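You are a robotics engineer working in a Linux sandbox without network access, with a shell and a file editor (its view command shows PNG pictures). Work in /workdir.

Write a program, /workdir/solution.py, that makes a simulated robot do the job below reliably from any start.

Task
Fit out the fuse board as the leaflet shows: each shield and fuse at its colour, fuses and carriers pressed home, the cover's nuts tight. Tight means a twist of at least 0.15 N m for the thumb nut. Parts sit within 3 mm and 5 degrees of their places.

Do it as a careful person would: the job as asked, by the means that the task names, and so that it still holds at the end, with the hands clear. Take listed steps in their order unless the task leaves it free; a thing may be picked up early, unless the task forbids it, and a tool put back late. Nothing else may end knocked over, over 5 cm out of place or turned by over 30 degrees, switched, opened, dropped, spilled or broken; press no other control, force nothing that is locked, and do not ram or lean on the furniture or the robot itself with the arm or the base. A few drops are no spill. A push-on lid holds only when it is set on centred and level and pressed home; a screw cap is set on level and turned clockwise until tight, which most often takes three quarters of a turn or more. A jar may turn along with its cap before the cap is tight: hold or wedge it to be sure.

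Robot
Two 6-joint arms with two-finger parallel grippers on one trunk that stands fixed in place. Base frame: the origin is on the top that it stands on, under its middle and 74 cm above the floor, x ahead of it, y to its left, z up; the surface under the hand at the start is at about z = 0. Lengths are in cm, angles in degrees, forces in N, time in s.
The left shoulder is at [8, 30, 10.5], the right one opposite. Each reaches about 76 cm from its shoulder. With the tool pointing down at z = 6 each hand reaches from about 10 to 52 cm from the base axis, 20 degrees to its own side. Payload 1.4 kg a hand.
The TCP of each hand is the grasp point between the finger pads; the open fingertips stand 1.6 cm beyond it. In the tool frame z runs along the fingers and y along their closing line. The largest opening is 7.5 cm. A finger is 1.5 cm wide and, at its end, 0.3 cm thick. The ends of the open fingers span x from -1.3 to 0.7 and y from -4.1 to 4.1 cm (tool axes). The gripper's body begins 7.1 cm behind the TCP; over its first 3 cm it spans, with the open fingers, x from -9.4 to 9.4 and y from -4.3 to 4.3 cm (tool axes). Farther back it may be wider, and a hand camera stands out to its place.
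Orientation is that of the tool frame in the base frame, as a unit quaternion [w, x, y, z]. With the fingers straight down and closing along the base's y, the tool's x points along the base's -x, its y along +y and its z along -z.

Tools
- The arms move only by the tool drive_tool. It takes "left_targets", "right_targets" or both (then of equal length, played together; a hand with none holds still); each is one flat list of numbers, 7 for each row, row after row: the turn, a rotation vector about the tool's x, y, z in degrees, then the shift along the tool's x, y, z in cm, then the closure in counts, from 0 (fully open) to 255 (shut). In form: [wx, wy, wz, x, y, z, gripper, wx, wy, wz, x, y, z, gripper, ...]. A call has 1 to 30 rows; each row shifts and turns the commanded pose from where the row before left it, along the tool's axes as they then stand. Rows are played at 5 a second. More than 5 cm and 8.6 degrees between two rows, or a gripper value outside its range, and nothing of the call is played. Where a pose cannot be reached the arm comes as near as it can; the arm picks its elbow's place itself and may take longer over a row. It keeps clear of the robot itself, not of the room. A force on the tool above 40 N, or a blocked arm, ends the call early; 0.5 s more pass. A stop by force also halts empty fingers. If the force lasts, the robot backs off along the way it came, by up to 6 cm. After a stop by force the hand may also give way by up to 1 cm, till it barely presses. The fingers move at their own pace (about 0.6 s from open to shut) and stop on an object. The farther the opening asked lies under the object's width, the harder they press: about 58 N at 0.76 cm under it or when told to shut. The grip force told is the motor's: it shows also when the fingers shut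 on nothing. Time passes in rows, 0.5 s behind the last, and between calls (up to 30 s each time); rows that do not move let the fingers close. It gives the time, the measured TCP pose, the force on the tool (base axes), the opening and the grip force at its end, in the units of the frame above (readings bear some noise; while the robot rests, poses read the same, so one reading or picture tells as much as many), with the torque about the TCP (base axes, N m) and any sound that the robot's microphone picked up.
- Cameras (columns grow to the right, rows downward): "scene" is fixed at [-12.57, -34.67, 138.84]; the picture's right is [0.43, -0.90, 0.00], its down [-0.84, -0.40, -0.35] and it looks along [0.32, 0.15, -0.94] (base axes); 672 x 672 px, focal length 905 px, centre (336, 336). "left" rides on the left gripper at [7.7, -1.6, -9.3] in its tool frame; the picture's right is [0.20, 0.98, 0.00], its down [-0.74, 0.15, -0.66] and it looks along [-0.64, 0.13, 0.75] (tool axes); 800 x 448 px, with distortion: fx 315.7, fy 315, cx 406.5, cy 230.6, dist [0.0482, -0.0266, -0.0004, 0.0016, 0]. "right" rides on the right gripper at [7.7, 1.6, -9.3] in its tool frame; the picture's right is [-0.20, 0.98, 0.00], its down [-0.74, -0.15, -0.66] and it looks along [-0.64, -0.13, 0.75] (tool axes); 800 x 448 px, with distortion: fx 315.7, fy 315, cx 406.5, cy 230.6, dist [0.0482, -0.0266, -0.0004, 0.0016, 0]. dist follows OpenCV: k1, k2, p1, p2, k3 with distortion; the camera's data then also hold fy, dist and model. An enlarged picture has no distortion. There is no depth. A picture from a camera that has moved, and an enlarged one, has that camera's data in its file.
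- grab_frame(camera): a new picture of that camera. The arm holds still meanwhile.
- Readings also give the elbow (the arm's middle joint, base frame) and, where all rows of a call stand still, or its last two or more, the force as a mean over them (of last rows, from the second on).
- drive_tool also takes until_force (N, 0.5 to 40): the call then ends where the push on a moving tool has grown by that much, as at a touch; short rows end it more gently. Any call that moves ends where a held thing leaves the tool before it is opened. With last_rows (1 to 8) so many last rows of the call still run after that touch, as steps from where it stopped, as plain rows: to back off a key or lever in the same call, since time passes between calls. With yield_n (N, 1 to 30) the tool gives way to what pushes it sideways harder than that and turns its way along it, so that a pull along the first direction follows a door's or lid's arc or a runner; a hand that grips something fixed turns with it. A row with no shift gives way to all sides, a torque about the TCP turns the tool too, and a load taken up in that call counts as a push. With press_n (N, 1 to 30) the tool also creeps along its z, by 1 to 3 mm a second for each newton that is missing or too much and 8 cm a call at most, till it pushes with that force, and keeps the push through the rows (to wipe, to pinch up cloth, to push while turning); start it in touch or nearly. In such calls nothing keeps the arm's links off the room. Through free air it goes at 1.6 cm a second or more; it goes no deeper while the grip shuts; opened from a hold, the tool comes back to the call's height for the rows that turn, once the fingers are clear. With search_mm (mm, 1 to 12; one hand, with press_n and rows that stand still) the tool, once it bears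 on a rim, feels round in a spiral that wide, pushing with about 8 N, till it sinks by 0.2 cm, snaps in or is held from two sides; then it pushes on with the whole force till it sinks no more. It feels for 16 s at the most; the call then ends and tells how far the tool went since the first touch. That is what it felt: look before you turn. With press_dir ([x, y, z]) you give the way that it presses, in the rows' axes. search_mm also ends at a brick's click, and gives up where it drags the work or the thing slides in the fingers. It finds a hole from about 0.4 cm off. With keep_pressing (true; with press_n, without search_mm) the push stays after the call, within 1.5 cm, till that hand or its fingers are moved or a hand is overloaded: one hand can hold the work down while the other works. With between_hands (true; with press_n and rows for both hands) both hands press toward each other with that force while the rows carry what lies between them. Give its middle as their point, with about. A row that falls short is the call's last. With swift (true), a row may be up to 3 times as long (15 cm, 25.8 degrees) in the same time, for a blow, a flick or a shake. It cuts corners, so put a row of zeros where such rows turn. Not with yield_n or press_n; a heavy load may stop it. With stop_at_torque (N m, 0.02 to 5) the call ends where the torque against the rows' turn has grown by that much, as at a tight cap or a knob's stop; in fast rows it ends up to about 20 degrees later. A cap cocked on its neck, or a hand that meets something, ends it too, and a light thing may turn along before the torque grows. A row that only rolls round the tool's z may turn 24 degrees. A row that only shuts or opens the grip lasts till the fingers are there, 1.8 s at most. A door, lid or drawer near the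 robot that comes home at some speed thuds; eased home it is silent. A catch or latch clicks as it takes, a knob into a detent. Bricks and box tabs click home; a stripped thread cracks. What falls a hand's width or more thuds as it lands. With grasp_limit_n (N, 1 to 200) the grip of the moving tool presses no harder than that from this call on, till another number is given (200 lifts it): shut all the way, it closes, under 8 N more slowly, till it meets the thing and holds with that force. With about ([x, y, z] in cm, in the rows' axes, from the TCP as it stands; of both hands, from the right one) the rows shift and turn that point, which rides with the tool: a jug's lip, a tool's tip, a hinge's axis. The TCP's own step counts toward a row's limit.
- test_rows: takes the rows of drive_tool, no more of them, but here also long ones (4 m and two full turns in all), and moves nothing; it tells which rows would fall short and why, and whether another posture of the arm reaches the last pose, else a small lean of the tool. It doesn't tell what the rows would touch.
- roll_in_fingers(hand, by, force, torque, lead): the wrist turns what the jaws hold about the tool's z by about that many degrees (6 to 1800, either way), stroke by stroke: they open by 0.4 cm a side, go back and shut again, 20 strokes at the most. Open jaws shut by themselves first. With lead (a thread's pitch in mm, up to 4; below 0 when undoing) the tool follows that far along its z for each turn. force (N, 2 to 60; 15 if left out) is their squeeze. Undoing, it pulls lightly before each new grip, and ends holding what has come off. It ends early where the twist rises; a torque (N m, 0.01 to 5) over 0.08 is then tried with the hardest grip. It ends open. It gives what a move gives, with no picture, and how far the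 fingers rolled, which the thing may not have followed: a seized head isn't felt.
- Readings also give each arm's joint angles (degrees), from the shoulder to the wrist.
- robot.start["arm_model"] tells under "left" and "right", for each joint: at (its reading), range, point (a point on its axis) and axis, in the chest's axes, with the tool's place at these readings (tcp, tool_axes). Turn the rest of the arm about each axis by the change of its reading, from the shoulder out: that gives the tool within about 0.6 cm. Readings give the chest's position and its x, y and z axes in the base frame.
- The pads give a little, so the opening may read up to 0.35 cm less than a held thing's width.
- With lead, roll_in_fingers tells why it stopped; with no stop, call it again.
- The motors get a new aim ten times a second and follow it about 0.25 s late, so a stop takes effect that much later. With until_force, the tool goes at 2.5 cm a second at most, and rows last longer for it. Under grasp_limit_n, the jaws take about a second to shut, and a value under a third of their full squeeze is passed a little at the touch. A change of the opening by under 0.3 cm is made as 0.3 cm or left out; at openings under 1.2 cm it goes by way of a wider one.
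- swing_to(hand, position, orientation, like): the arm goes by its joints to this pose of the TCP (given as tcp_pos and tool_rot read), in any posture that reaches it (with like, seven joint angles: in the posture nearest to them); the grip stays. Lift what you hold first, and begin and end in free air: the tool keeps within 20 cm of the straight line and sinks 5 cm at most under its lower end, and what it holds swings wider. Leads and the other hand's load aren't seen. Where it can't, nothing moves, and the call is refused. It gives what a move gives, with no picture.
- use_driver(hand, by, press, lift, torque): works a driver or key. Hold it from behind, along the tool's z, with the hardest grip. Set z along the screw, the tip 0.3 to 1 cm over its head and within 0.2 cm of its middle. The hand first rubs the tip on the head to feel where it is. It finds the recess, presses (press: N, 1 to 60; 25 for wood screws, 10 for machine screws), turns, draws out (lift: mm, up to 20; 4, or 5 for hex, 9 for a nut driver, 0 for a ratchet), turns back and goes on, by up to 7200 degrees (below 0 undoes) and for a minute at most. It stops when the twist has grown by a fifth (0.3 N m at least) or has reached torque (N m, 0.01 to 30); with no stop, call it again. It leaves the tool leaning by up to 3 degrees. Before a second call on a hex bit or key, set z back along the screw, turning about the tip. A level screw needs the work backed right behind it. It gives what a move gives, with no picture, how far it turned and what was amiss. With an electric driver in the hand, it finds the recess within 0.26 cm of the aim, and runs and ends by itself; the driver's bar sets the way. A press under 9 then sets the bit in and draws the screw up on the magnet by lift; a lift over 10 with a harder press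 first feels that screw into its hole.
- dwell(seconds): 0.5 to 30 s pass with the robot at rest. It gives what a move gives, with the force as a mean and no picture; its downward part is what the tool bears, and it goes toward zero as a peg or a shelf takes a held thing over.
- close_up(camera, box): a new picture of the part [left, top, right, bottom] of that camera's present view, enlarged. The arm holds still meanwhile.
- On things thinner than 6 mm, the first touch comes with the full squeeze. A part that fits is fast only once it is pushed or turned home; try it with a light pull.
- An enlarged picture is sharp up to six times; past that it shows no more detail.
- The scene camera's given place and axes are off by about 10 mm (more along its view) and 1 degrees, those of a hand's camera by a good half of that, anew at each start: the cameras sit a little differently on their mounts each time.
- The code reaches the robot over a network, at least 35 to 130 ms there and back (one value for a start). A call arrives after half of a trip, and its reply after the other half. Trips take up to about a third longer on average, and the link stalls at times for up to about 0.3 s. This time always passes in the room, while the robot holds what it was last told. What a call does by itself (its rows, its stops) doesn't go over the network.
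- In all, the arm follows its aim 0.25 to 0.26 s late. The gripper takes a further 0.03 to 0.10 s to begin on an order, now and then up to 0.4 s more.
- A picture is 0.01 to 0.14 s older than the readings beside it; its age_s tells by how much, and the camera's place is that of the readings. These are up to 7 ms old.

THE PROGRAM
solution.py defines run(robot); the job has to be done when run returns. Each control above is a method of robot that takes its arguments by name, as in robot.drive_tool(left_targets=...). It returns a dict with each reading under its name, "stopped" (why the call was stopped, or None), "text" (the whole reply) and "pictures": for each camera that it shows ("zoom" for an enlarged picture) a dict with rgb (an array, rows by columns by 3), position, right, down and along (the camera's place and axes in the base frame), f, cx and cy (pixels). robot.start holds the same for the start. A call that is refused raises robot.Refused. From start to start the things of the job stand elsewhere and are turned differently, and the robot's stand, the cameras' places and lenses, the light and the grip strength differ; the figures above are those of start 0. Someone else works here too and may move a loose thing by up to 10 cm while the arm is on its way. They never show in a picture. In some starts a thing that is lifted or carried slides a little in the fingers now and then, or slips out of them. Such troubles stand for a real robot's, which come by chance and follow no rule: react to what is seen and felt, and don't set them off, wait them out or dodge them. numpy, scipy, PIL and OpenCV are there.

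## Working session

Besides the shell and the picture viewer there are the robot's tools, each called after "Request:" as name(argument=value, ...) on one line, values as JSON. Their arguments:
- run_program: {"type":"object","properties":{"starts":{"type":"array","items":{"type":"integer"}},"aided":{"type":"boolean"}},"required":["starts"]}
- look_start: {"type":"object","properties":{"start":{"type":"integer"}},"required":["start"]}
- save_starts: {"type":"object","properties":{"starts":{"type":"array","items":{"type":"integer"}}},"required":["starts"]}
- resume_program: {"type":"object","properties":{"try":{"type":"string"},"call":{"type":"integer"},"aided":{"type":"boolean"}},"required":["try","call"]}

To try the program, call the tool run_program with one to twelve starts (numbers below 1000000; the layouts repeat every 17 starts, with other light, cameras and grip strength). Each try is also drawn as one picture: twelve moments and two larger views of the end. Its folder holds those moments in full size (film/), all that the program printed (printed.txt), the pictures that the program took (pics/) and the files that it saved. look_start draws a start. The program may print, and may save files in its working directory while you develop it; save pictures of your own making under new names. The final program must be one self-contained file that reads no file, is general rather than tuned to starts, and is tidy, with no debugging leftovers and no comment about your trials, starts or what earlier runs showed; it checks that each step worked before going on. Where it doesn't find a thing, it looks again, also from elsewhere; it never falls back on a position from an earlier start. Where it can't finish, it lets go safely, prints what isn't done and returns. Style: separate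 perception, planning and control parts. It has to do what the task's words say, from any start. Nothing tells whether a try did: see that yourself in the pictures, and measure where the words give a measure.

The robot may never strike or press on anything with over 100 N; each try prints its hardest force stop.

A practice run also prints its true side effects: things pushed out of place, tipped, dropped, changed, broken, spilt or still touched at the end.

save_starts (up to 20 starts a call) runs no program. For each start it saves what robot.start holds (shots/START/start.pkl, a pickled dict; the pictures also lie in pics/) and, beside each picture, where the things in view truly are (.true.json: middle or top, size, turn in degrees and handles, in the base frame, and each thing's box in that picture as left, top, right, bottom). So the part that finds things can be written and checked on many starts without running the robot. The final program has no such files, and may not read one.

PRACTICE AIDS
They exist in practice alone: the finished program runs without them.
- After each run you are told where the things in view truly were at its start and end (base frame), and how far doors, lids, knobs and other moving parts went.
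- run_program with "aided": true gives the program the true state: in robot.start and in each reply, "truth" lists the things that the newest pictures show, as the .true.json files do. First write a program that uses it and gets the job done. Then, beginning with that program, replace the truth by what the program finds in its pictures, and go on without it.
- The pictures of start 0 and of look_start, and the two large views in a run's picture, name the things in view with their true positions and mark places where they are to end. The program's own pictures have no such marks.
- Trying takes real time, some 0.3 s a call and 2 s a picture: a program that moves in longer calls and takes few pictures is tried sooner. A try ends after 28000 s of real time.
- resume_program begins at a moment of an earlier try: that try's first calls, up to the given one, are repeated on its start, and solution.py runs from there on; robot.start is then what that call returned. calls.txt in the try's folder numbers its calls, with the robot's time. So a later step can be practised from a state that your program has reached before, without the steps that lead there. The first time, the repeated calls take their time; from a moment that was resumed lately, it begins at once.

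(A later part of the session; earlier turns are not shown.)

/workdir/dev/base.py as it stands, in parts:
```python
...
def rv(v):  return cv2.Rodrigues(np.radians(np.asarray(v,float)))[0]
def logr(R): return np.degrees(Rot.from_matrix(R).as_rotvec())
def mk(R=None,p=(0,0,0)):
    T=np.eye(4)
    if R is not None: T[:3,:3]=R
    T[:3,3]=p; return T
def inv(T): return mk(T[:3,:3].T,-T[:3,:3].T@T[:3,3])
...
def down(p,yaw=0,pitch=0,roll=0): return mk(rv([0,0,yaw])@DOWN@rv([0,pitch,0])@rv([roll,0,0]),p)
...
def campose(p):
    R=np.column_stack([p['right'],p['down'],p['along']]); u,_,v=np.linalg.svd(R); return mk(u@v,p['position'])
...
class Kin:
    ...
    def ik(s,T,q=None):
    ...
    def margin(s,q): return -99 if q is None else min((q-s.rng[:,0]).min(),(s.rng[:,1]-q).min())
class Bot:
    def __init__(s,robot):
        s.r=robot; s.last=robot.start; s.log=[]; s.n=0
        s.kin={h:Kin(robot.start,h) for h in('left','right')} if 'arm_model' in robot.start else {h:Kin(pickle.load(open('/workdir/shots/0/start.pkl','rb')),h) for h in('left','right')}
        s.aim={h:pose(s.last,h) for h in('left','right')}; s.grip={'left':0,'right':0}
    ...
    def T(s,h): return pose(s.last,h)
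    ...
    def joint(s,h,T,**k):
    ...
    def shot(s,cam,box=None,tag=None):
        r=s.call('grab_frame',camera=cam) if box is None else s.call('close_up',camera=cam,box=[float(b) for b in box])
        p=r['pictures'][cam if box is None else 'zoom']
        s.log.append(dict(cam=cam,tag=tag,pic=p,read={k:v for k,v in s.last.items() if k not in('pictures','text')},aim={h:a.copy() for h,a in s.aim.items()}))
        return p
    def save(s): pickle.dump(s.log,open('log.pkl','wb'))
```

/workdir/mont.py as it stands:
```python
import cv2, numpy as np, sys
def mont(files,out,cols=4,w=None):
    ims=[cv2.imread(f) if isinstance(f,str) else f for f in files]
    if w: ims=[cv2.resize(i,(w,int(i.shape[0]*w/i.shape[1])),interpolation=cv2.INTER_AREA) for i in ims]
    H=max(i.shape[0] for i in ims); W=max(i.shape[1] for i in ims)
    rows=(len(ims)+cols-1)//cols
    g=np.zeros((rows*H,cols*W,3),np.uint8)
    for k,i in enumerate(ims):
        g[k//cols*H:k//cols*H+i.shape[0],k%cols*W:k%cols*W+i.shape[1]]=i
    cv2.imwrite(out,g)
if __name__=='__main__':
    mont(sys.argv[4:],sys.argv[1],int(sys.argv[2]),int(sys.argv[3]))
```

```bash
cd /workdir
cat > dev/edge0.py <<'EOF'
from base import *
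def unit(v):
    v=np.asarray(v,float); return v/np.maximum(np.linalg.norm(v,axis=-1,keepdims=True),1e-9)
EX,EY,EZ=np.eye(3)
ANY=(0,0,0)
class Shape:
    def __init__(s): s.rows=[]; s.solids=[]; s.tags=[]
    def _add(s,P,D,A,B,r,kind,step,w,tag):
        n=len(P); b=lambda v,k:np.broadcast_to(np.asarray(v,float),(n,k))
        s.rows.append(np.hstack([P,b(D,3),b(A,3),b(B,3),b(r,1),b(kind,1),b(unit(step),3),b(w,1)])); s.tags+=[tag]*n
    def line(s,p,q,a,b,n,r=0,kind=0,step=ANY,w=1,tag='',trim=0.12):
        p,q=np.array(p,float),np.array(q,float); D=unit(q-p); t=np.linspace(0,1,n)[:,None]
        p,q=p+D*trim,q-D*trim
        s._add(p+(q-p)*t,D,a,b,r,kind,step,w,tag)
    def patch(s,x0,x1,y0,y1,z,n,step,tag=''):
        for y,o in((y0,-EY),(y1,EY)): s.line((x0,y,z),(x1,y,z),EZ,o,n[0],0,1,step,tag=tag)
        for x,o in((x0,-EX),(x1,EX)): s.line((x,y0,z),(x,y1,z),EZ,o,n[1],0,1,step,tag=tag)
    def solid(s,lo,hi,r=0):
        A=[*np.eye(3),*-np.eye(3)]; b=[*hi,*-np.array(lo)]
        s.solids.append((np.array(A),np.array(b)-0.3*r))
    def box(s,lo,hi,n,r=0,step=ANY,foot=True,tag='',w=1):
        lo,hi=np.array(lo,float),np.array(hi,float); s.solid(lo,hi,r); E=np.eye(3)
        for k in range(3):
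            i,j=(k+1)%3,(k+2)%3
            for si in(-1,1):
                for sj in(-1,1):
                    a,b=E[i]*si,E[j]*sj
                    if n[k]==0 or (not foot and (a+b)[2]<0): continue
                    p=(lo+hi)/2+(a+b)*((hi-lo)/2-r); h=E[k]*((hi-lo)[k]/2-r)
                    s.line(p-h,p+h,a,b,n[k],r,0,step,w,tag)
    def ring(s,c,axis,R,n,r=0,kind=0,step=ANY,w=1,tag='',side=1):
        axis=np.array(axis,float); u=unit(np.cross(axis,[.6,.48,.64])); v=np.cross(axis,u); t=np.arange(n)[:,None]*2*np.pi/n
        N=u*np.cos(t)+v*np.sin(t); s._add(np.array(c)+N*(R-r*side)-axis*r,np.cross(axis,N),axis,N*side,r,kind,step,w,tag)
    def rod(s,p,q,R,n,step=ANY,w=1,tag='',trim=0.1):
        p,q=np.array(p,float),np.array(q,float); D=unit(q-p)
        for k in(2,3):
            if n: s.line(p,q,0*D,0*D,n,R,k,step,w,tag,trim)
        u=unit(np.cross(D,[.6,.48,.64])); v=np.cross(D,u); t=np.arange(12)[:,None]*np.pi/6; N=u*np.cos(t)+v*np.sin(t)
        s.solids.append((np.vstack([N,D,-D]),np.r_[N@p+R*.965,D@q,-D@p]))
    def done(s):
        M=np.vstack(s.rows); s.P,s.D,s.A,s.B=M[:,0:3],M[:,3:6],M[:,6:9],M[:,9:12]; s.r,s.kind,s.step,s.w=M[:,12],M[:,13],M[:,14:17],M[:,17]; s.tags=np.array(s.tags); return s
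    def outline(s,eye):
        V=unit(eye-s.P); fa,fb=(V*s.A).sum(1),(V*s.B).sum(1); N=unit(np.cross(s.D,V))
        sign=np.where(s.kind==2,1,np.where(s.kind==3,-1,np.where(s.kind==1,np.sign((N*s.B).sum(1)),np.sign((N*(s.A+s.B)).sum(1)))))
        N=N*sign[:,None]; crease=(s.kind==0)&(fa>0)&(fb>0)
        dist=np.linalg.norm(np.cross(eye-s.P,s.D),axis=1); k=np.clip(s.r/dist,0,.9)[:,None]
        Nr=N*np.sqrt(1-k*k)+unit(V-s.D*(V*s.D).sum(1)[:,None])*k
        P=s.P+s.r[:,None]*np.where(crease[:,None],unit(s.A+s.B),Nr)
        seen=np.where(s.kind==0,np.maximum(fa,fb)>0.05,np.where(s.kind==1,fa>0.1,True))
        return P,N,seen,crease
def hidden(solids,eye,P,grow=-0.02):
    out=np.zeros(len(P),bool); V=P-eye
    for A,b in solids:
        num=(b+grow-A@eye)[None,:]; den=V@A.T
        with np.errstate(divide='ignore',invalid='ignore'): t=num/den
        t0=np.where(den<0,t,0).max(1); t1=np.where(den>0,t,1).min(1)
        out|=(t0<np.minimum(t1,1))&~((den==0)&(num<0)).any(1)
    return out
class View:
    def __init__(s,p,off=0.5):
        s.rgb=p['rgb']; s.f=p['f']; s.c=np.array([p['cx']-off,p['cy']-off]); s.T=campose(p); s.im=cv2.GaussianBlur(s.rgb.astype(np.float32),(0,0),0.8); s.h,s.w=s.rgb.shape[:2]
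    def px(s,Q): return s.c+s.f*Q[...,:2]/np.maximum(Q[...,2:],1e-3)
def ap(T,P): return P@T[:3,:3].T+T[:3,3]
def measure(view,shape,M,reach,use_crease=0.0,mask=None):
    eye=inv(M)[:3,3]; P,N,seen,crease=shape.outline(eye)
    Q=ap(M,P); u=view.px(Q)
    ok=seen&(Q[:,2]>2)&(u>3).all(1)&(u[:,0]<view.w-4)&(u[:,1]<view.h-4)
    if not use_crease: ok&=~crease
    i=np.flatnonzero(ok); i=i[~hidden(shape.solids,eye,P[i]+N[i]*0.03)]
    if mask is not None: i=i[~mask[u[i,1].astype(int),u[i,0].astype(int)]]
    if len(i)==0: return None
    u=u[i]; t=unit(view.px(ap(M,P[i]+0.01*shape.D[i]))-u); n=t[:,::-1]*[1,-1]
    n*=np.sign((n*(view.px(ap(M,P[i]+0.01*N[i]))-u)).sum(1))[:,None]
    s=np.arange(-reach-1,reach+2,dtype=np.float32); prof=0
    for k in(-1.5,0,1.5):
        g=((u+t*k)[:,None,:]+n[:,None,:]*s[None,:,None]).astype(np.float32)
        prof=prof+cv2.remap(view.im,g[...,0],g[...,1],cv2.INTER_LINEAR,borderMode=cv2.BORDER_REPLICATE)/3
    G=(prof[:,:-2]-prof[:,2:])/2; st=shape.step[i]; known=(np.abs(st).sum(1)>0)&~crease[i]
    S=np.where(known[:,None],(G*st[:,None,:]).sum(2),np.linalg.norm(G,axis=2))
    s=s[1:-1]; pk=np.zeros_like(S); pk[:,1:-1]=np.where((S[:,1:-1]>S[:,:-2])&(S[:,1:-1]>=S[:,2:]),S[:,1:-1],0)
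    j=np.clip(np.argmax(pk*np.exp(-.5*(s/(0.8*reach))**2),1),1,len(s)-2); r=np.arange(len(i)); a,b,c=S[r,j-1],S[r,j],S[r,j+1]
    d=s[j]+np.clip(0.5*(a-c)/np.minimum(a-2*b+c,-1e-6),-1,1); good=pk[r,j]>2.5
    return dict(i=i,P=P[i],n=n,u=u,target=u+n*d[:,None],d=d,good=good,w=shape.w[i]*good*np.where(crease[i],use_crease,1)*np.clip(b/8,0,1),b=b)
def jac(view,M,P,n):
    Q=ap(M,P); z=Q[:,2:]; g=view.f*np.hstack([n/z,-(n*Q[:,:2]).sum(1,keepdims=True)/z**2]); g=g@M[:3,:3]
    return np.hstack([g,np.cross(P,g)*np.pi/180])
def fit(views,shape,M,reaches=(16,8,4,3),prior=(3,3,3,5,5,5),crease=0,masks=None):
    M0=M.copy(); W0=1/np.array(prior,float)**2; fm=max(v.f for v in views)
    for reach in reaches:
        ms=[(v,measure(v,shape,M,max(3,int(reach*v.f/fm)),crease,None if masks is None else masks[k])) for k,v in enumerate(views)]; ms=[(v,m) for v,m in ms if m is not None]
        for it in range(5):
            D=inv(M0)@M; x=np.r_[D[:3,3],logr(D[:3,:3])]; H=np.diag(W0); g=-W0*x
            for v,m in ms:
                e=((m['target']-v.px(ap(M,m['P'])))*m['n']).sum(1); Jm=jac(v,M,m['P'],m['n']); sc=max(0.7,reach*v.f/fm*0.5*0.6**it); w=m['w']/(1+(e/sc)**2)**2/sc**2; m['e']=e
                H=H+Jm.T@(Jm*w[:,None]); g=g+Jm.T@(w*e)
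            d=np.linalg.solve(H,g); M=M@mk(rv(d[3:]),d[:3])
    return M,ms
def draw(view,shape,M,m=None,scale=1):
    im=cv2.resize(view.rgb,None,fx=scale,fy=scale,interpolation=cv2.INTER_CUBIC).copy(); eye=inv(M)[:3,3]; P,N,seen,cr=shape.outline(eye); seen&=~hidden(shape.solids,eye,P+N*.03)&(ap(M,P)[:,2]>2)
    for u,c in zip(view.px(ap(M,P[seen])),cr[seen]): cv2.circle(im,tuple(np.clip((u+.5)*scale-.5,-1e4,1e4).round().astype(int).tolist()),1,(0,255,255) if not c else (255,0,255),-1)
    return im[...,::-1]
EOF
cat > dev/boardfit.py <<'EOF'
from edge0 import *
import glob,json
sys.path.insert(0,'/workdir'); from mont import mont
PAR=dict(zt=4.0,zp=1.2,lw=1.3,ly0=-5.5,ly1=-4.7,px0=-12.2,px1=17.0,py0=-7.6,py1=7.6,bx0=-10.4,bx1=15.2,by0=-5.8,by1=5.8,sx0=11.2,sx1=14.2,sy0=-3.0,sy1=3.0,sz=5.0,
  pil=8.5,pilr=.6,pilz=8.4,str=.28,stz=10.2,pw=1.0,pl=1.9,pz=5.4,kx0=12.1,kx1=13.3,ky0=-1.8,ky1=-.5,kz=6.0,br=.25,pr=.15,sr=.2,ycen=0.)
STEP=[(1,1,1),(-.1,.35,.93),(1,0,0),(-.2,.95,.2)]
def board(p):
    s=Shape(); zt=p['zt']
    for k in range(4):
        x=(k-1.5)*3.4; s.patch(x-p['lw'],x+p['lw'],p['ly0'],p['ly1'],zt+.02,(12,4),STEP[k],'label')
        s.box((x-p['pw'],p['ycen']-p['pl'],zt-1),(x+p['pw'],p['ycen']+p['pl'],p['pz']),(5,8,0),p['pr'],foot=False,tag='ped',w=.3)
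    s.box((p['px0'],p['py0'],0),(p['px1'],p['py1'],p['zp']),(40,24,2),.15,step=(.3,-.2,-.9),tag='plate')
    s.box((p['bx0'],p['by0'],p['zp']),(p['bx1'],p['by1'],zt),(40,20,4),p['br'],step=(-1,-.9,-.6),tag='box')
    s.box((p['sx0'],p['sy0'],zt),(p['sx1'],p['sy1'],p['sz']),(8,16,2),p['sr'],step=(1,1,.8),tag='switch')
    s.box((p['kx0'],p['ky0'],p['sz']),(p['kx1'],p['ky1'],p['kz']),(4,4,2),.15,step=(0,-1,-.8),tag='knob')
    for x in(-p['pil'],p['pil']):
        s.rod((x,0,zt),(x,0,p['pilz']),p['pilr'],10,tag='pillar'); s.ring((x,0,p['pilz']),EZ,p['pilr'],16,.05,tag='piltop')
        s.rod((x,0,p['pilz']),(x,0,p['stz']-p['str']),p['str'],6,tag='stud'); s.ring((x,0,p['stz']),EZ,p['str'],12,p['str']*.999,tag='tip')
    return s.done()
def blobs(view):
    f=view.im+8; R,G,B=f[...,0],f[...,1],f[...,2]; out=[]
    for m in((B>1.5*R)&(B>60),(R>2.1*G)&(R>2.1*B)&(R>80),(G>1.35*R)&(G>1.2*B)):
        n,l,st,c=cv2.connectedComponentsWithStats(m.astype(np.uint8)); out.append([c[i] for i in range(1,n) if st[i,4]>25])
    return out
def init(view,B):
    M=inv(view.T)@B; bl=blobs(view); L=np.array([[(k-1.5)*3.4,-5.1,4] for k in(1,2,3)]); best=None
    u=view.px(ap(M,L))
    for k in range(3):
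        for c in bl[k]:
            sh=c-u[k]; 
            if np.linalg.norm(sh)>view.f*.2: continue
            e=sum(min([np.linalg.norm(u[j]+sh-c2) for c2 in bl[j]]+[25*view.f/300]) for j in range(3))
            if best is None or e<best[0]: best=(e,k,c)
    if best is None: return None
    _,k,c=best; a=unit(ap(M,L[k])); b=unit(np.r_[(c-view.c)/view.f,1])
    return mk(rv(np.degrees(np.cross(a,b))))@M
def fmask(v,full):
    g=full.im; dark=(g.max(2)<105)&(np.abs(g[...,0]-g[...,2])<12)
    return None
if __name__=='__main__':
    B=mk(rv([0,0,-91.1]),[32.75,-10.65,0]); S=board(PAR); groups=[]
    L=pickle.load(open('/workdir/runs/004_start4/log.pkl','rb'))
    for k in range(12): groups.append([View(l['pic']) for l in L[4*k:4*k+4]])
    def load(f):
        j=json.load(open(f+'.json')); j['rgb']=cv2.imread(f+'.png')[...,::-1].copy(); return View(j)
    groups.append([load('/workdir/runs/002_start4/pics/%03d_zoom'%k) for k in(11,9,10)])
    ims=[];Ms=[]
    for g in groups:
        M=init(g[0],B); M,ms=fit(g[:1],S,M,(16,12,8,6,4)); M,ms=fit(g,S,M,(12,8,6,4)); Ms.append(M)
        W=g[0].T@M; print(W[:3,3],logr(W[:3,:3]@B[:3,:3].T),[round(float(np.median(np.abs(m['e'][m['good']]))),2) for v,m in ms])
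        ims.append(draw(g[0],S,M))
    pickle.dump((groups,Ms),open('/workdir/dev/ba.pkl','wb'))
    mont([ims[k] for k in(0,5,10,8)]+[draw(groups[12][k],S,Ms[12]) for k in(1,2)],'/workdir/v/a.png',2,800)
EOF
cd dev; python3 boardfit.py
```

```text
[32.58 -9.07  0.72] [ 0.68 -2.73  3.5 ] [0.59, 0.53, 0.8, 0.72]
[32.59 -8.91  0.65] [ 1.49 -2.08  3.44] [0.49, 0.36, 0.43, 0.65]
[32.66 -8.6   0.68] [ 0.68 -2.51  3.03] [0.56, 0.99, 0.54, 0.76]
[32.58 -9.2   0.46] [-0.07 -2.79  2.61] [0.44, 0.67, 0.78, 0.82]Traceback (most recent call last):
  File "/workdir/dev/boardfit.py", line 49, in <module>
    M=init(g[0],B); M,ms=fit(g[:1],S,M,(16,12,8,6,4)); M,ms=fit(g,S,M,(12,8,6,4)); Ms.append(M)
                         ~~~^^^^^^^^^^^^^^^^^^^^^^^^^
  File "/workdir/dev/edge0.py", line 88, in fit
    M0=M.copy(); W0=1/np.array(prior,float)**2; fm=max(v.f for v in views)
       ^^^^^^
AttributeError: 'NoneType' object has no attribute 'copy'
```

View /workdir/v/a.png

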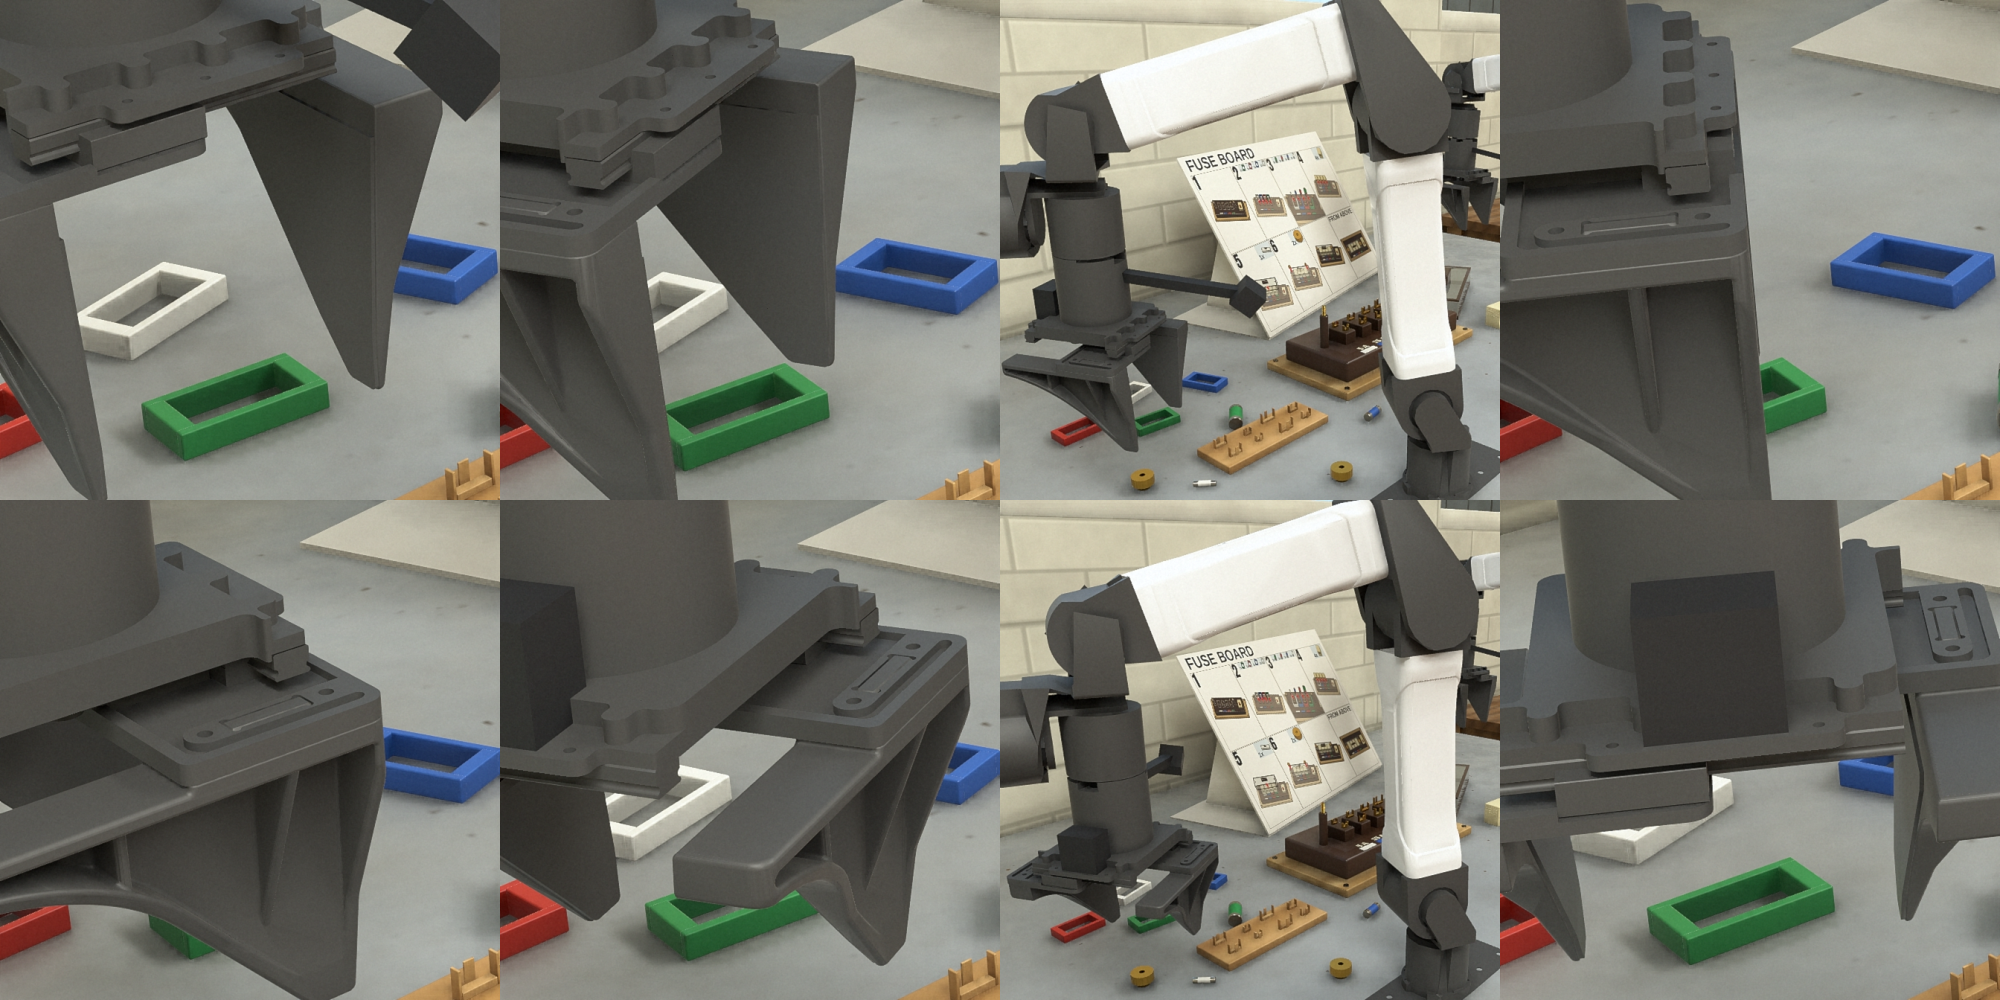

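```bash
cd /workdir/dev; sed -i 's/M=init(g\[0\],B); M,ms=fit/M=init(g[0],B); M=inv(g[0].T)@W if M is None else M; M,ms=fit/' boardfit.py; cat > ba.py <<'EOF'
from boardfit import *
from scipy.optimize import least_squares
groups,Ms=pickle.load(open('ba.pkl','rb'))
def ba(groups,Ms,build,par,free,rounds,crease=0,verbose=True,tags=None):
    par=dict(par)
    for reach in rounds:
        S=build(par); data=[]
        for k,g in enumerate(groups):
            Ms[k],ms=fit(g,S,Ms[k],(reach,),crease=crease); data.append(ms)
        Sd=[build({**par,n:par[n]+1e-3}) for n in free]; n=len(free); N=n+6*len(groups)
        Js=[];es=[];ws=[]
        for k,ms in enumerate(data):
            M=Ms[k]; eye=inv(M)[:3,3]; P0=S.outline(eye)[0]; dP=[(s.outline(eye)[0]-P0)/1e-3 for s in Sd]
            for v,m in ms:
                Jp=jac(v,M,m['P'],m['n']); Jf=np.zeros((len(Jp),N)); Jf[:,n+6*k:n+6*k+6]=Jp
                for a in range(n): Jf[:,a]=(Jp[:,:3]*np.clip(dP[a][m['i']],-3,3)).sum(1)
                Js.append(Jf); es.append(((m['target']-v.px(ap(M,m['P'])))*m['n']).sum(1)); ws.append(m['w'])
        Jf=np.vstack(Js);e=np.concatenate(es);w0=np.concatenate(ws); x=np.zeros(N)
        for it in range(8):
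            sc=max(.7,reach*.5*.7**it); r=e-Jf@x; w=w0/(1+(r/sc)**2)**2/sc**2; H=Jf.T@(Jf*w[:,None])+np.eye(N)*4; x=np.linalg.solve(H,Jf.T@(w*e))
        for a,nm in enumerate(free): par[nm]+=x[a]
        for k in range(len(groups)): d=x[n+6*k:n+6*k+6]; Ms[k]=Ms[k]@mk(rv(d[3:]),d[:3])
        sd=np.sqrt(np.diag(np.linalg.inv(H)))
    if verbose: print('median',np.median(np.abs(r[w0>.2])),' '.join(f'{nm}={par[nm]:.3f}({sd[a]*1000:.0f})' for a,nm in enumerate(free)))
    return par
if __name__=='__main__':
    free=[k for k in PAR if k not in('zt',)]
    par=ba(groups,Ms,board,PAR,free,(14,12,10,8,6,5,4,4,3))
    pickle.dump((par,Ms),open('ba2.pkl','wb')); S=board(par)
    for g,M in zip(groups,Ms): W=g[0].T@M; print(W[:3,3],logr(W[:3,:3]@rv([0,0,90])))
    mont([draw(groups[k][j],S,Ms[k]) for k,j in((0,1),(5,1),(10,0),(8,1),(12,1),(12,2))],'/workdir/v/a.png',2,800)
EOF
python3 boardfit.py >/dev/null && python3 ba.py
```

```text
median 0.23651024221505446 zp=0.937(7) lw=1.313(1) ly0=-5.528(3) ly1=-4.698(3) px0=-12.110(7) px1=16.934(9) py0=-7.519(4) py1=7.483(6) bx0=-10.176(6) bx1=14.958(7) by0=-5.795(4) by1=5.730(5) sx0=10.898(5) sx1=13.896(6) sy0=-3.004(5) sy1=2.978(5) sz=4.912(10) pil=8.292(3) pilr=0.561(1) pilz=8.427(6) str=0.251(1) stz=9.936(5) pw=1.013(4) pl=1.846(4) pz=5.772(49) kx0=11.798(6) kx1=12.967(7) ky0=-1.794(5) ky1=-0.437(5) kz=5.936(11) br=0.457(12) pr=0.275(74) sr=0.123(12) ycen=0.082(3)
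[32.66 -9.19  0.96] [ 1.04 -3.37  2.43]
[32.69 -8.93  0.83] [ 1.59 -3.32  2.29]
[32.74 -8.51  0.8 ] [ 2.3  -3.37  2.2 ]
[32.67 -9.14  0.59] [ 0.89 -3.75  1.94]
[32.66 -8.9   0.6 ] [ 0.6  -3.25  1.94]
[32.53 -8.28  0.95] [ 1.15 -3.41  2.22]
[32.32 -7.95  1.28] [ 1.45 -3.22  2.41]
[32.73 -9.13  0.65] [-0.35 -3.24  2.08]
[33.   -8.52  0.73] [ 9.06 -4.57 -2.45]
[32.82 -8.81  0.87] [ 0.67 -3.79  2.15]
[32.83 -8.89  1.24] [ 0.56 -3.56  1.83]
[32.75 -8.61  1.12] [ 2.09 -3.27  2.43]
[ 32.25 -10.21   2.  ] [-0.12 -0.07 -0.82]
```

View /workdir/v/a.png

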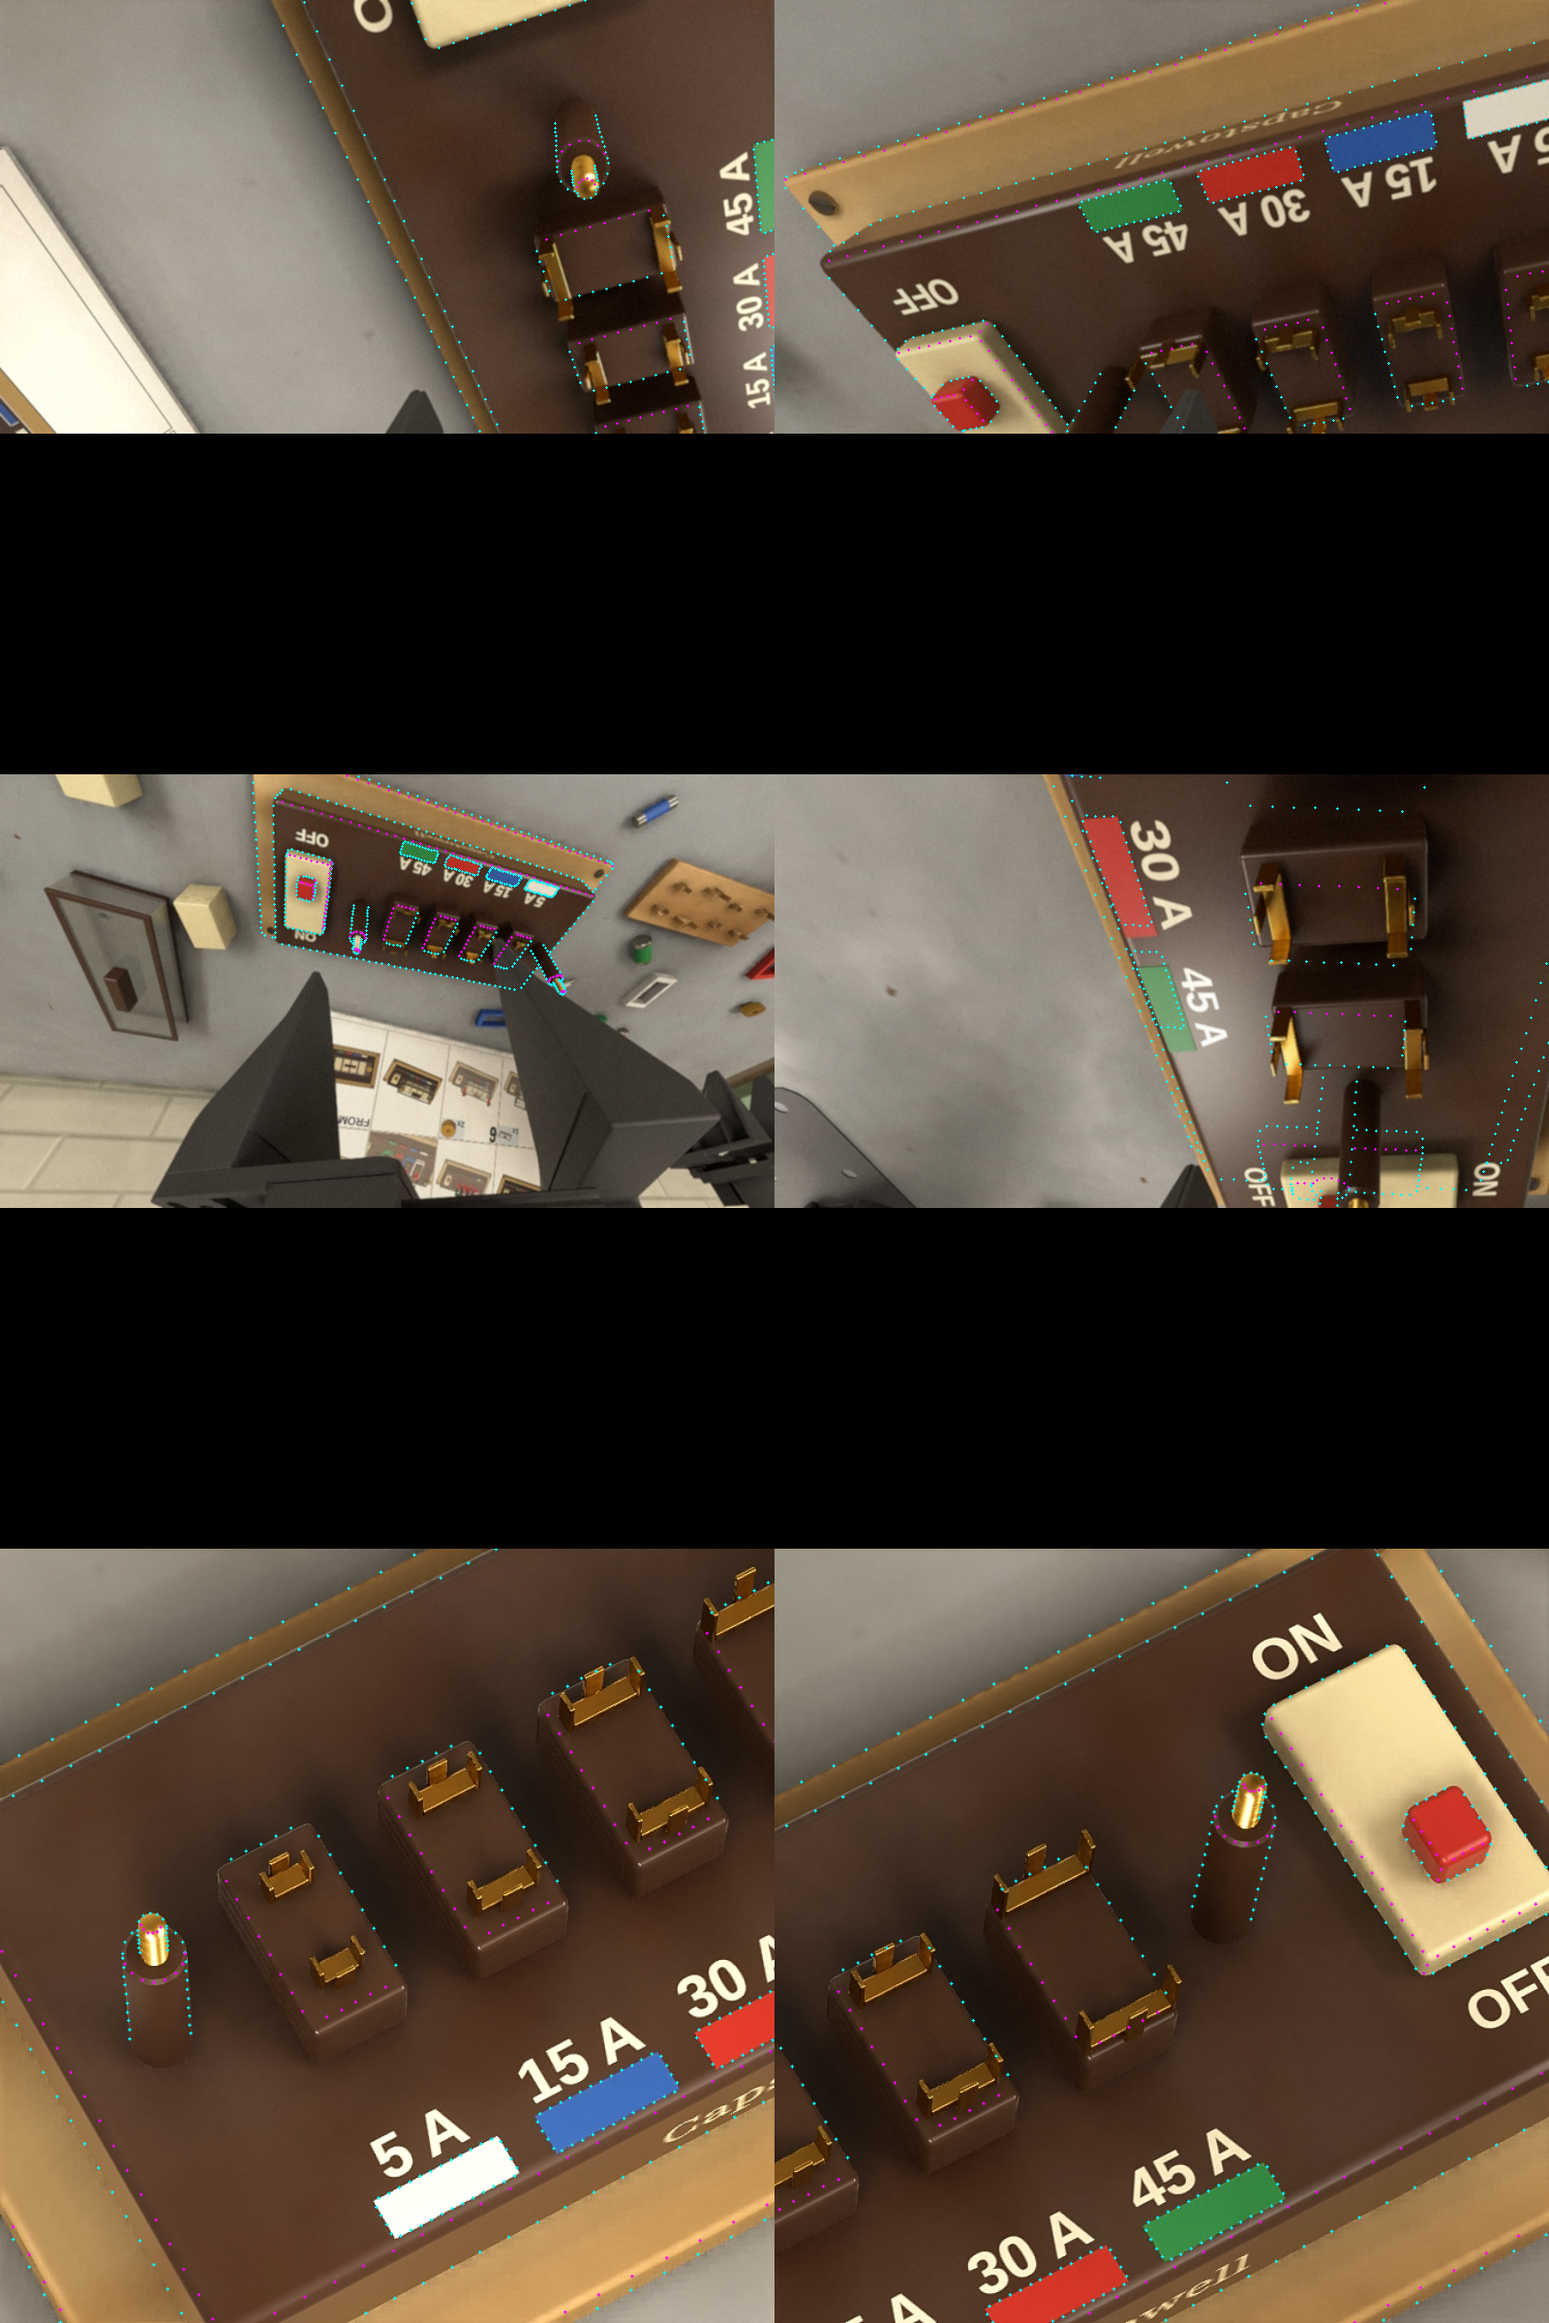

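```bash
cd /workdir; cat > solution.py <<'EOF'
import sys; sys.path.insert(0,'/workdir/dev')
from base import *
def run(robot):
    b=Bot(robot); rng=np.random.default_rng(1)
    cy=-10.6 if robot.start['pictures']['scene']['position'][1]>10 else 0
    for h in('right','left'):
        sg=1 if h=='left' else -1
        b.line(h,down([34,30*sg,15])); n=0
        while n<22:
            yaw=rng.uniform(-150,150); T=down([33+rng.uniform(-5,3),cy+rng.uniform(-9,7),rng.uniform(14,19)],yaw,rng.uniform(-20,20),rng.uniform(-15,15))
            T[:3,3]+=T[:3,0]*-3
            q=b.kin[h].ik(T)
            if b.kin[h].margin(q)<3 or T[0,3]>37 or T[2,3]<14: continue
            b.joint(h,T); b.shot(h,[0,0,800,448],'full'); n+=1
            if n%7==0:
                for d in ([.3,0,0],[0,.3,0],[0,0,-.3],[-.3,0,0],[0,-.3,0],[0,0,.3]):
                    b.line(h,mk(None,d)@b.aim[h]); b.line(h,mk(None,d)@b.aim[h]); b.shot(h,[0,0,800,448],'small')
        b.joint(h,down([25,30*sg,17],0,-5)); b.joint(h,down([12,50*sg,15],70*sg))
    b.save()
EOF
```

```text
(no output)
```

Request:
run_program(starts=[2])

```text
start 2: the program ran to its end; ended at 216 s after 202 calls; force stops 0; side effects: none; picture: runs/006_start2/film.png
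truly, at the start (base frame, cm): white fuse shield middle [52.4, 21.8, 0.5], turned 101.0 degrees; blue fuse shield middle [41.4, 23.4, 0.5], turned -24.0 degrees; red fuse shield middle [27.5, 34.1, 0.5], turned 4.0 degrees; green fuse shield middle [32.7, 23.5, 0.5], turned -65.0 degrees; fuse cover middle [36.5, -30.5, 2.6], turned -90.0 degrees; white cartridge fuse middle [34.0, 32.5, 0.3], turned 20.0 degrees; blue cartridge fuse middle [27.2, 18.0, 0.5], turned 36.0 degrees; red cartridge fuse middle [18.0, 26.2, 0.6], turned -151.0 degrees; green cartridge fuse middle [11.9, 21.0, 0.8], turned -175.0 degrees; fuse carrier middle [11.9, -7.1, 1.6], turned -96.0 degrees; fuse carrier middle [24.7, -33.1, 1.6], turned 160.0 degrees; fuse carrier middle [29.9, -36.3, 1.6], turned 7.0 degrees; fuse carrier middle [16.4, -23.6, 1.6], turned -152.0 degrees; thumb nut middle [29.2, 44.9, 0.7], turned -65.0 degrees; thumb nut middle [11.5, 38.9, 0.7], turned -26.0 degrees; fuse rest middle [22.9, 22.2, 1.2], turned -86.0 degrees
truly, at the end (base frame, cm): white fuse shield middle [52.4, 21.8, 0.5], turned 101.0 degrees; blue fuse shield middle [41.4, 23.4, 0.5], turned -24.0 degrees; red fuse shield middle [27.5, 34.1, 0.5], turned 4.0 degrees; green fuse shield middle [32.7, 23.5, 0.5], turned -65.0 degrees; fuse cover middle [36.5, -30.5, 2.6], turned -90.0 degrees; white cartridge fuse middle [34.0, 32.5, 0.3], turned 20.0 degrees; blue cartridge fuse middle [27.2, 18.0, 0.5], turned 36.0 degrees; red cartridge fuse middle [18.0, 26.2, 0.6], turned -151.0 degrees; green cartridge fuse middle [11.9, 21.0, 0.8], turned -175.0 degrees; fuse carrier middle [11.9, -7.1, 1.6], turned -96.0 degrees; fuse carrier middle [24.7, -33.1, 1.6], turned 160.0 degrees; fuse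 carrier middle [29.9, -36.3, 1.6], turned 7.0 degrees; fuse carrier middle [16.4, -23.6, 1.6], turned -152.0 degrees; thumb nut middle [29.2, 44.9, 0.7], turned -65.0 degrees; fuse rest middle [22.9, 22.2, 1.2], turned -86.0 degrees
```

```bash
cd /workdir/dev; cat > kcal.py <<'EOF'
from boardfit import *
from scipy.optimize import least_squares
par,_=pickle.load(open('ba2.pkl','rb')); S=board(par)
st=pickle.load(open('/workdir/shots/2/start.pkl','rb'))
for s in (0,2,5):
    s0=pickle.load(open(f'/workdir/shots/{s}/start.pkl','rb'))
    for h in('left','right'):
        X=inv(Kin(s0,h).E)@campose(s0['pictures'][h]); print(s,h,np.round(X[:3,3],3).tolist(),np.round(logr(X[:3,:3]),2).tolist())
L=pickle.load(open('/workdir/runs/006_start2/log.pkl','rb'))
def score(ms):
    m=ms[0][1]; return ((np.abs(m['e'])<.8)&m['good']).sum(),len(m['e'])
obs={'left':[],'right':[]}; rng=np.random.default_rng(0)
for h in obs:
    B=mk(rv([0,0,-90]),[33,1,0]); first=True
    for l in L:
        if l['cam']!=h: continue
        v=View(l['pic']); best=None
        cands=[inv(v.T)@B]; M=init(v,B)
        if M is not None: cands.append(M)
        cands+=[mk(rv(rng.normal(0,1.5,3)))@cands[-1] for i in range(4)]
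        for M in cands:
            M,ms=fit([v],S,M,(16,12,8,5,3,3))
            if not ms: continue
            a,n=score(ms)
            if best is None or a>best[0]: best=(a,n,M)
        a,n,M=best
        if a>.45*n and a>80: obs[h].append((l,M,a/n)); B=v.T@M
    print(h,len(obs[h]),np.array([o[2] for o in obs[h]]))
pickle.dump({h:[({k:(v if k!='pic' else {a:b for a,b in v.items() if a!='rgb'}) for k,v in l.items()},M,a) for l,M,a in o] for h,o in obs.items()},open('kobs.pkl','wb'))
EOF
time python3 kcal.py; cat > kcal2.py <<'EOF'
from edge0 import *
from scipy.optimize import least_squares
obs=pickle.load(open('kobs.pkl','rb')); st=pickle.load(open('/workdir/shots/2/start.pkl','rb'))
for h,O in obs.items():
    K=Kin(st,h); X=inv(K.E)@campose(st['pictures'][h])
    Q=np.array([K.ik(campose(l['pic'])@inv(X),np.array(l['read'][h+'_joint angles'])[J]) for l,M,a in O])
    Qa=np.array([K.ik(l['aim'][h],q) for (l,M,a),q in zip(O,Q)])
    def grav(q):
        T,P,A=K.fk(q,True); pts=[(P[1]+P[2])/2,(P[2]+P[3])/2,P[4],(P[5]+T[:3,3])/2]; ms=[1,1,.5,.7]; first=[1,2,3,5]
        return np.array([sum(m*np.cross(p-P[j],[0,0,-1])@A[j] for p,m,f in zip(pts,ms,first) if j<=f) for j in range(6)])/30
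    G=np.array([grav(q) for q in Q])
    def res(x,mode,full=False):
        B=mk(rv([0,0,x[2]]),[x[0],x[1],0]); r=[]
        for (l,M,a),q,g,qa in zip(O,Q,G,Qa):
            dq=x[3:9].copy()
            if 'g' in mode: dq+=x[15:21]*g
            if 's' in mode: dq+=x[21:27]*(q-Q.mean(0))/60
            if 'b' in mode: dq+=x[27:33]*np.tanh((qa-q)/.1)
            T=K.fk(q+dq); C=T@X@mk(rv(x[12:15]),x[9:12]); D=inv(T)@(B@inv(M)@inv(C))@T
            r.append(np.r_[D[:3,3]/.1,logr(D[:3,:3])/.3])
        return np.array(r)*[.1,.1,.1,.3,.3,.3] if full else np.r_[np.ravel(r),x[3:9]/3,x[9:15]/.6,x[15:]/3]
    for mode in('','g','gs','gsb'):
        x0=np.zeros(33);x0[:3]=33,1,-90
        s=least_squares(res,x0,args=(mode,),loss='soft_l1'); x=s.x; r=res(x,mode,True)
        print(h,mode,'rms',np.sqrt((r**2).mean(0)),'B',x[:3],'dq',x[3:9],'mount',x[9:15],'\n     g',x[15:21],'s',x[21:27],'b',x[27:])
    print('aim-read mean',(Qa-Q).mean(0),'sd',(Qa-Q).std(0))
    r=res(least_squares(res,x0,args=('g',)).x,'g',True); print(r[6:13])
EOF
python3 kcal2.py
```

```text
0 left [7.738, -1.667, -9.232] [-34.51, -28.01, 74.72]
0 right [7.7, 1.651, -9.416] [-29.68, -36.26, 96.87]
2 left [7.786, -1.566, -9.254] [-34.27, -27.99, 74.74]
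2 right [7.744, 1.546, -9.412] [-29.44, -36.3, 96.83]
5 left [7.81, -1.631, -9.243] [-34.31, -27.97, 74.79]
5 right [7.697, 1.569, -9.394] [-29.44, -36.25, 96.9]
left 39 [0.84 0.81 0.83 0.72 0.8  0.75 0.67 0.73 0.67 0.65 0.66 0.67 0.69 0.7  0.72 0.65 0.75 0.85 0.8  0.6  0.67 0.71 0.66 0.62 0.62 0.63 0.87 0.88 0.75 0.61 0.66 0.83 0.83 0.87 0.85 0.82 0.81 0.86 0.72]
right 40 [0.82 0.84 0.71 0.88 0.88 0.88 0.73 0.77 0.75 0.74 0.7  0.72 0.72 0.89 0.82 0.75 0.6  0.86 0.9  0.85 0.83 0.84 0.84 0.84 0.85 0.86 0.74 0.77 0.67 0.88 0.69 0.89 0.79 0.79 0.76 0.79 0.78 0.8  0.81
 0.79]
left  rms [0.09 0.09 0.09 0.18 0.28 0.17] B [ 31.34  -0.16 -90.82] dq [-0.    0.9   0.05  2.53  0.12  1.16] mount [ 0.58  0.25 -0.81  0.2  -0.04 -0.2 ] 
     g [0. 0. 0. 0. 0. 0.] s [0. 0. 0. 0. 0. 0.] b [0. 0. 0. 0. 0. 0.]
left g rms [0.08 0.09 0.09 0.17 0.28 0.16] B [ 31.24  -0.04 -90.57] dq [-0.   -0.28 -0.2   2.3   0.14  1.4 ] mount [ 0.59  0.23 -0.77  0.22 -0.01 -0.19] 
     g [-0.    0.3   0.48  1.01  0.92  0.79] s [0. 0. 0. 0. 0. 0.] b [0. 0. 0. 0. 0. 0.]
left gs rms [0.07 0.08 0.08 0.17 0.29 0.17] B [ 31.34  -0.13 -90.6 ] dq [-0.   -0.27 -1.93  2.07  0.19  1.37] mount [ 0.57  0.31 -0.84  0.18 -0.06 -0.24] 
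     g [ 0.    0.43  1.46  2.   -1.02 -0.24] s [-0.42 -0.13  0.31  1.64 -0.57  0.02] b [0. 0. 0. 0. 0. 0.]
left gsb rms [0.04 0.04 0.06 0.15 0.28 0.12] B [ 31.36  -0.13 -90.58] dq [ 0.    0.07 -1.26  2.21  0.19  1.37] mount [ 0.59  0.27 -0.8   0.2  -0.03 -0.22] 
     g [ 0.    0.31  0.88  1.98 -1.16 -0.02] s [-0.09  0.12  0.28  1.44 -0.5   0.04] b [-0.17 -0.07 -0.09 -0.05 -0.06 -0.07]
aim-read mean [ 0.01  0.01 -0.3   0.05  0.01 -0.05] sd [0.24 0.63 0.44 0.3  0.31 0.39]
[[ 0.03  0.07  0.03  0.05  0.12 -0.11]
 [-0.05 -0.15 -0.02 -0.02  0.06  0.16]
 [-0.07 -0.17  0.06  0.06  0.13  0.19]
 [-0.06 -0.15  0.04  0.03  0.1   0.19]
 [ 0.05  0.06  0.07  0.01  0.15 -0.03]
 [ 0.06  0.1  -0.01 -0.04  0.09 -0.07]
 [ 0.04  0.11  0.    0.    0.14 -0.06]]
right  rms [0.11 0.06 0.16 0.21 0.24 0.17] B [ 32.51   0.28 -89.89] dq [ 0.    0.94 -0.07  0.42 -0.17 -0.87] mount [-0.07  0.46  0.01 -0.34 -0.4  -0.32] 
     g [0. 0. 0. 0. 0. 0.] s [0. 0. 0. 0. 0. 0.] b [0. 0. 0. 0. 0. 0.]
right g rms [0.1  0.06 0.17 0.18 0.22 0.17] B [ 32.47   0.22 -90.01] dq [ 0.    0.31  1.31 -0.1  -0.14 -0.75] mount [-0.06  0.45  0.04 -0.38 -0.39 -0.31] 
     g [ 0.    0.17 -0.73  3.05 -0.66 -0.55] s [0. 0. 0. 0. 0. 0.] b [0. 0. 0. 0. 0. 0.]
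right gs rms [0.1  0.06 0.17 0.18 0.2  0.17] B [ 32.44   0.19 -89.93] dq [ 0.    0.83  0.28 -0.4  -0.16 -0.82] mount [-0.06  0.54 -0.03 -0.46 -0.39 -0.32] 
     g [-0.   -0.1   0.27  2.74 -2.16 -0.19] s [-0.14  0.2  -0.57  0.32 -0.37  0.03] b [0. 0. 0. 0. 0. 0.]
right gsb rms [0.06 0.06 0.16 0.19 0.19 0.12] B [ 32.41   0.17 -89.88] dq [ 0.    0.4   0.02 -0.62 -0.16 -0.84] mount [-0.06  0.61 -0.11 -0.47 -0.39 -0.33] 
     g [ 0.    0.05  0.67  2.35 -2.21 -0.25] s [-0.03 -0.17 -0.93  0.33 -0.39  0.04] b [-0.14 -0.05  0.03 -0.04 -0.03 -0.06]
aim-read mean [-0.02  0.18 -0.33 -0.08  0.01  0.01] sd [0.18 0.59 0.63 0.41 0.28 0.36]
[[-0.11  0.02  0.07  0.06 -0.06  0.14]
 [ 0.04  0.03 -0.01  0.22  0.15  0.02]
 [-0.15  0.1   0.01  0.28  0.14  0.26]
 [-0.16  0.12 -0.01  0.27  0.13  0.25]
 [-0.08  0.02  0.05  0.03 -0.03  0.12]
 [ 0.12 -0.07  0.08 -0.14 -0.21 -0.16]
 [ 0.09 -0.07  0.07 -0.02 -0.1  -0.11]]
real	0m11.624s
user	0m11.540s
sys	0m0.245s
```

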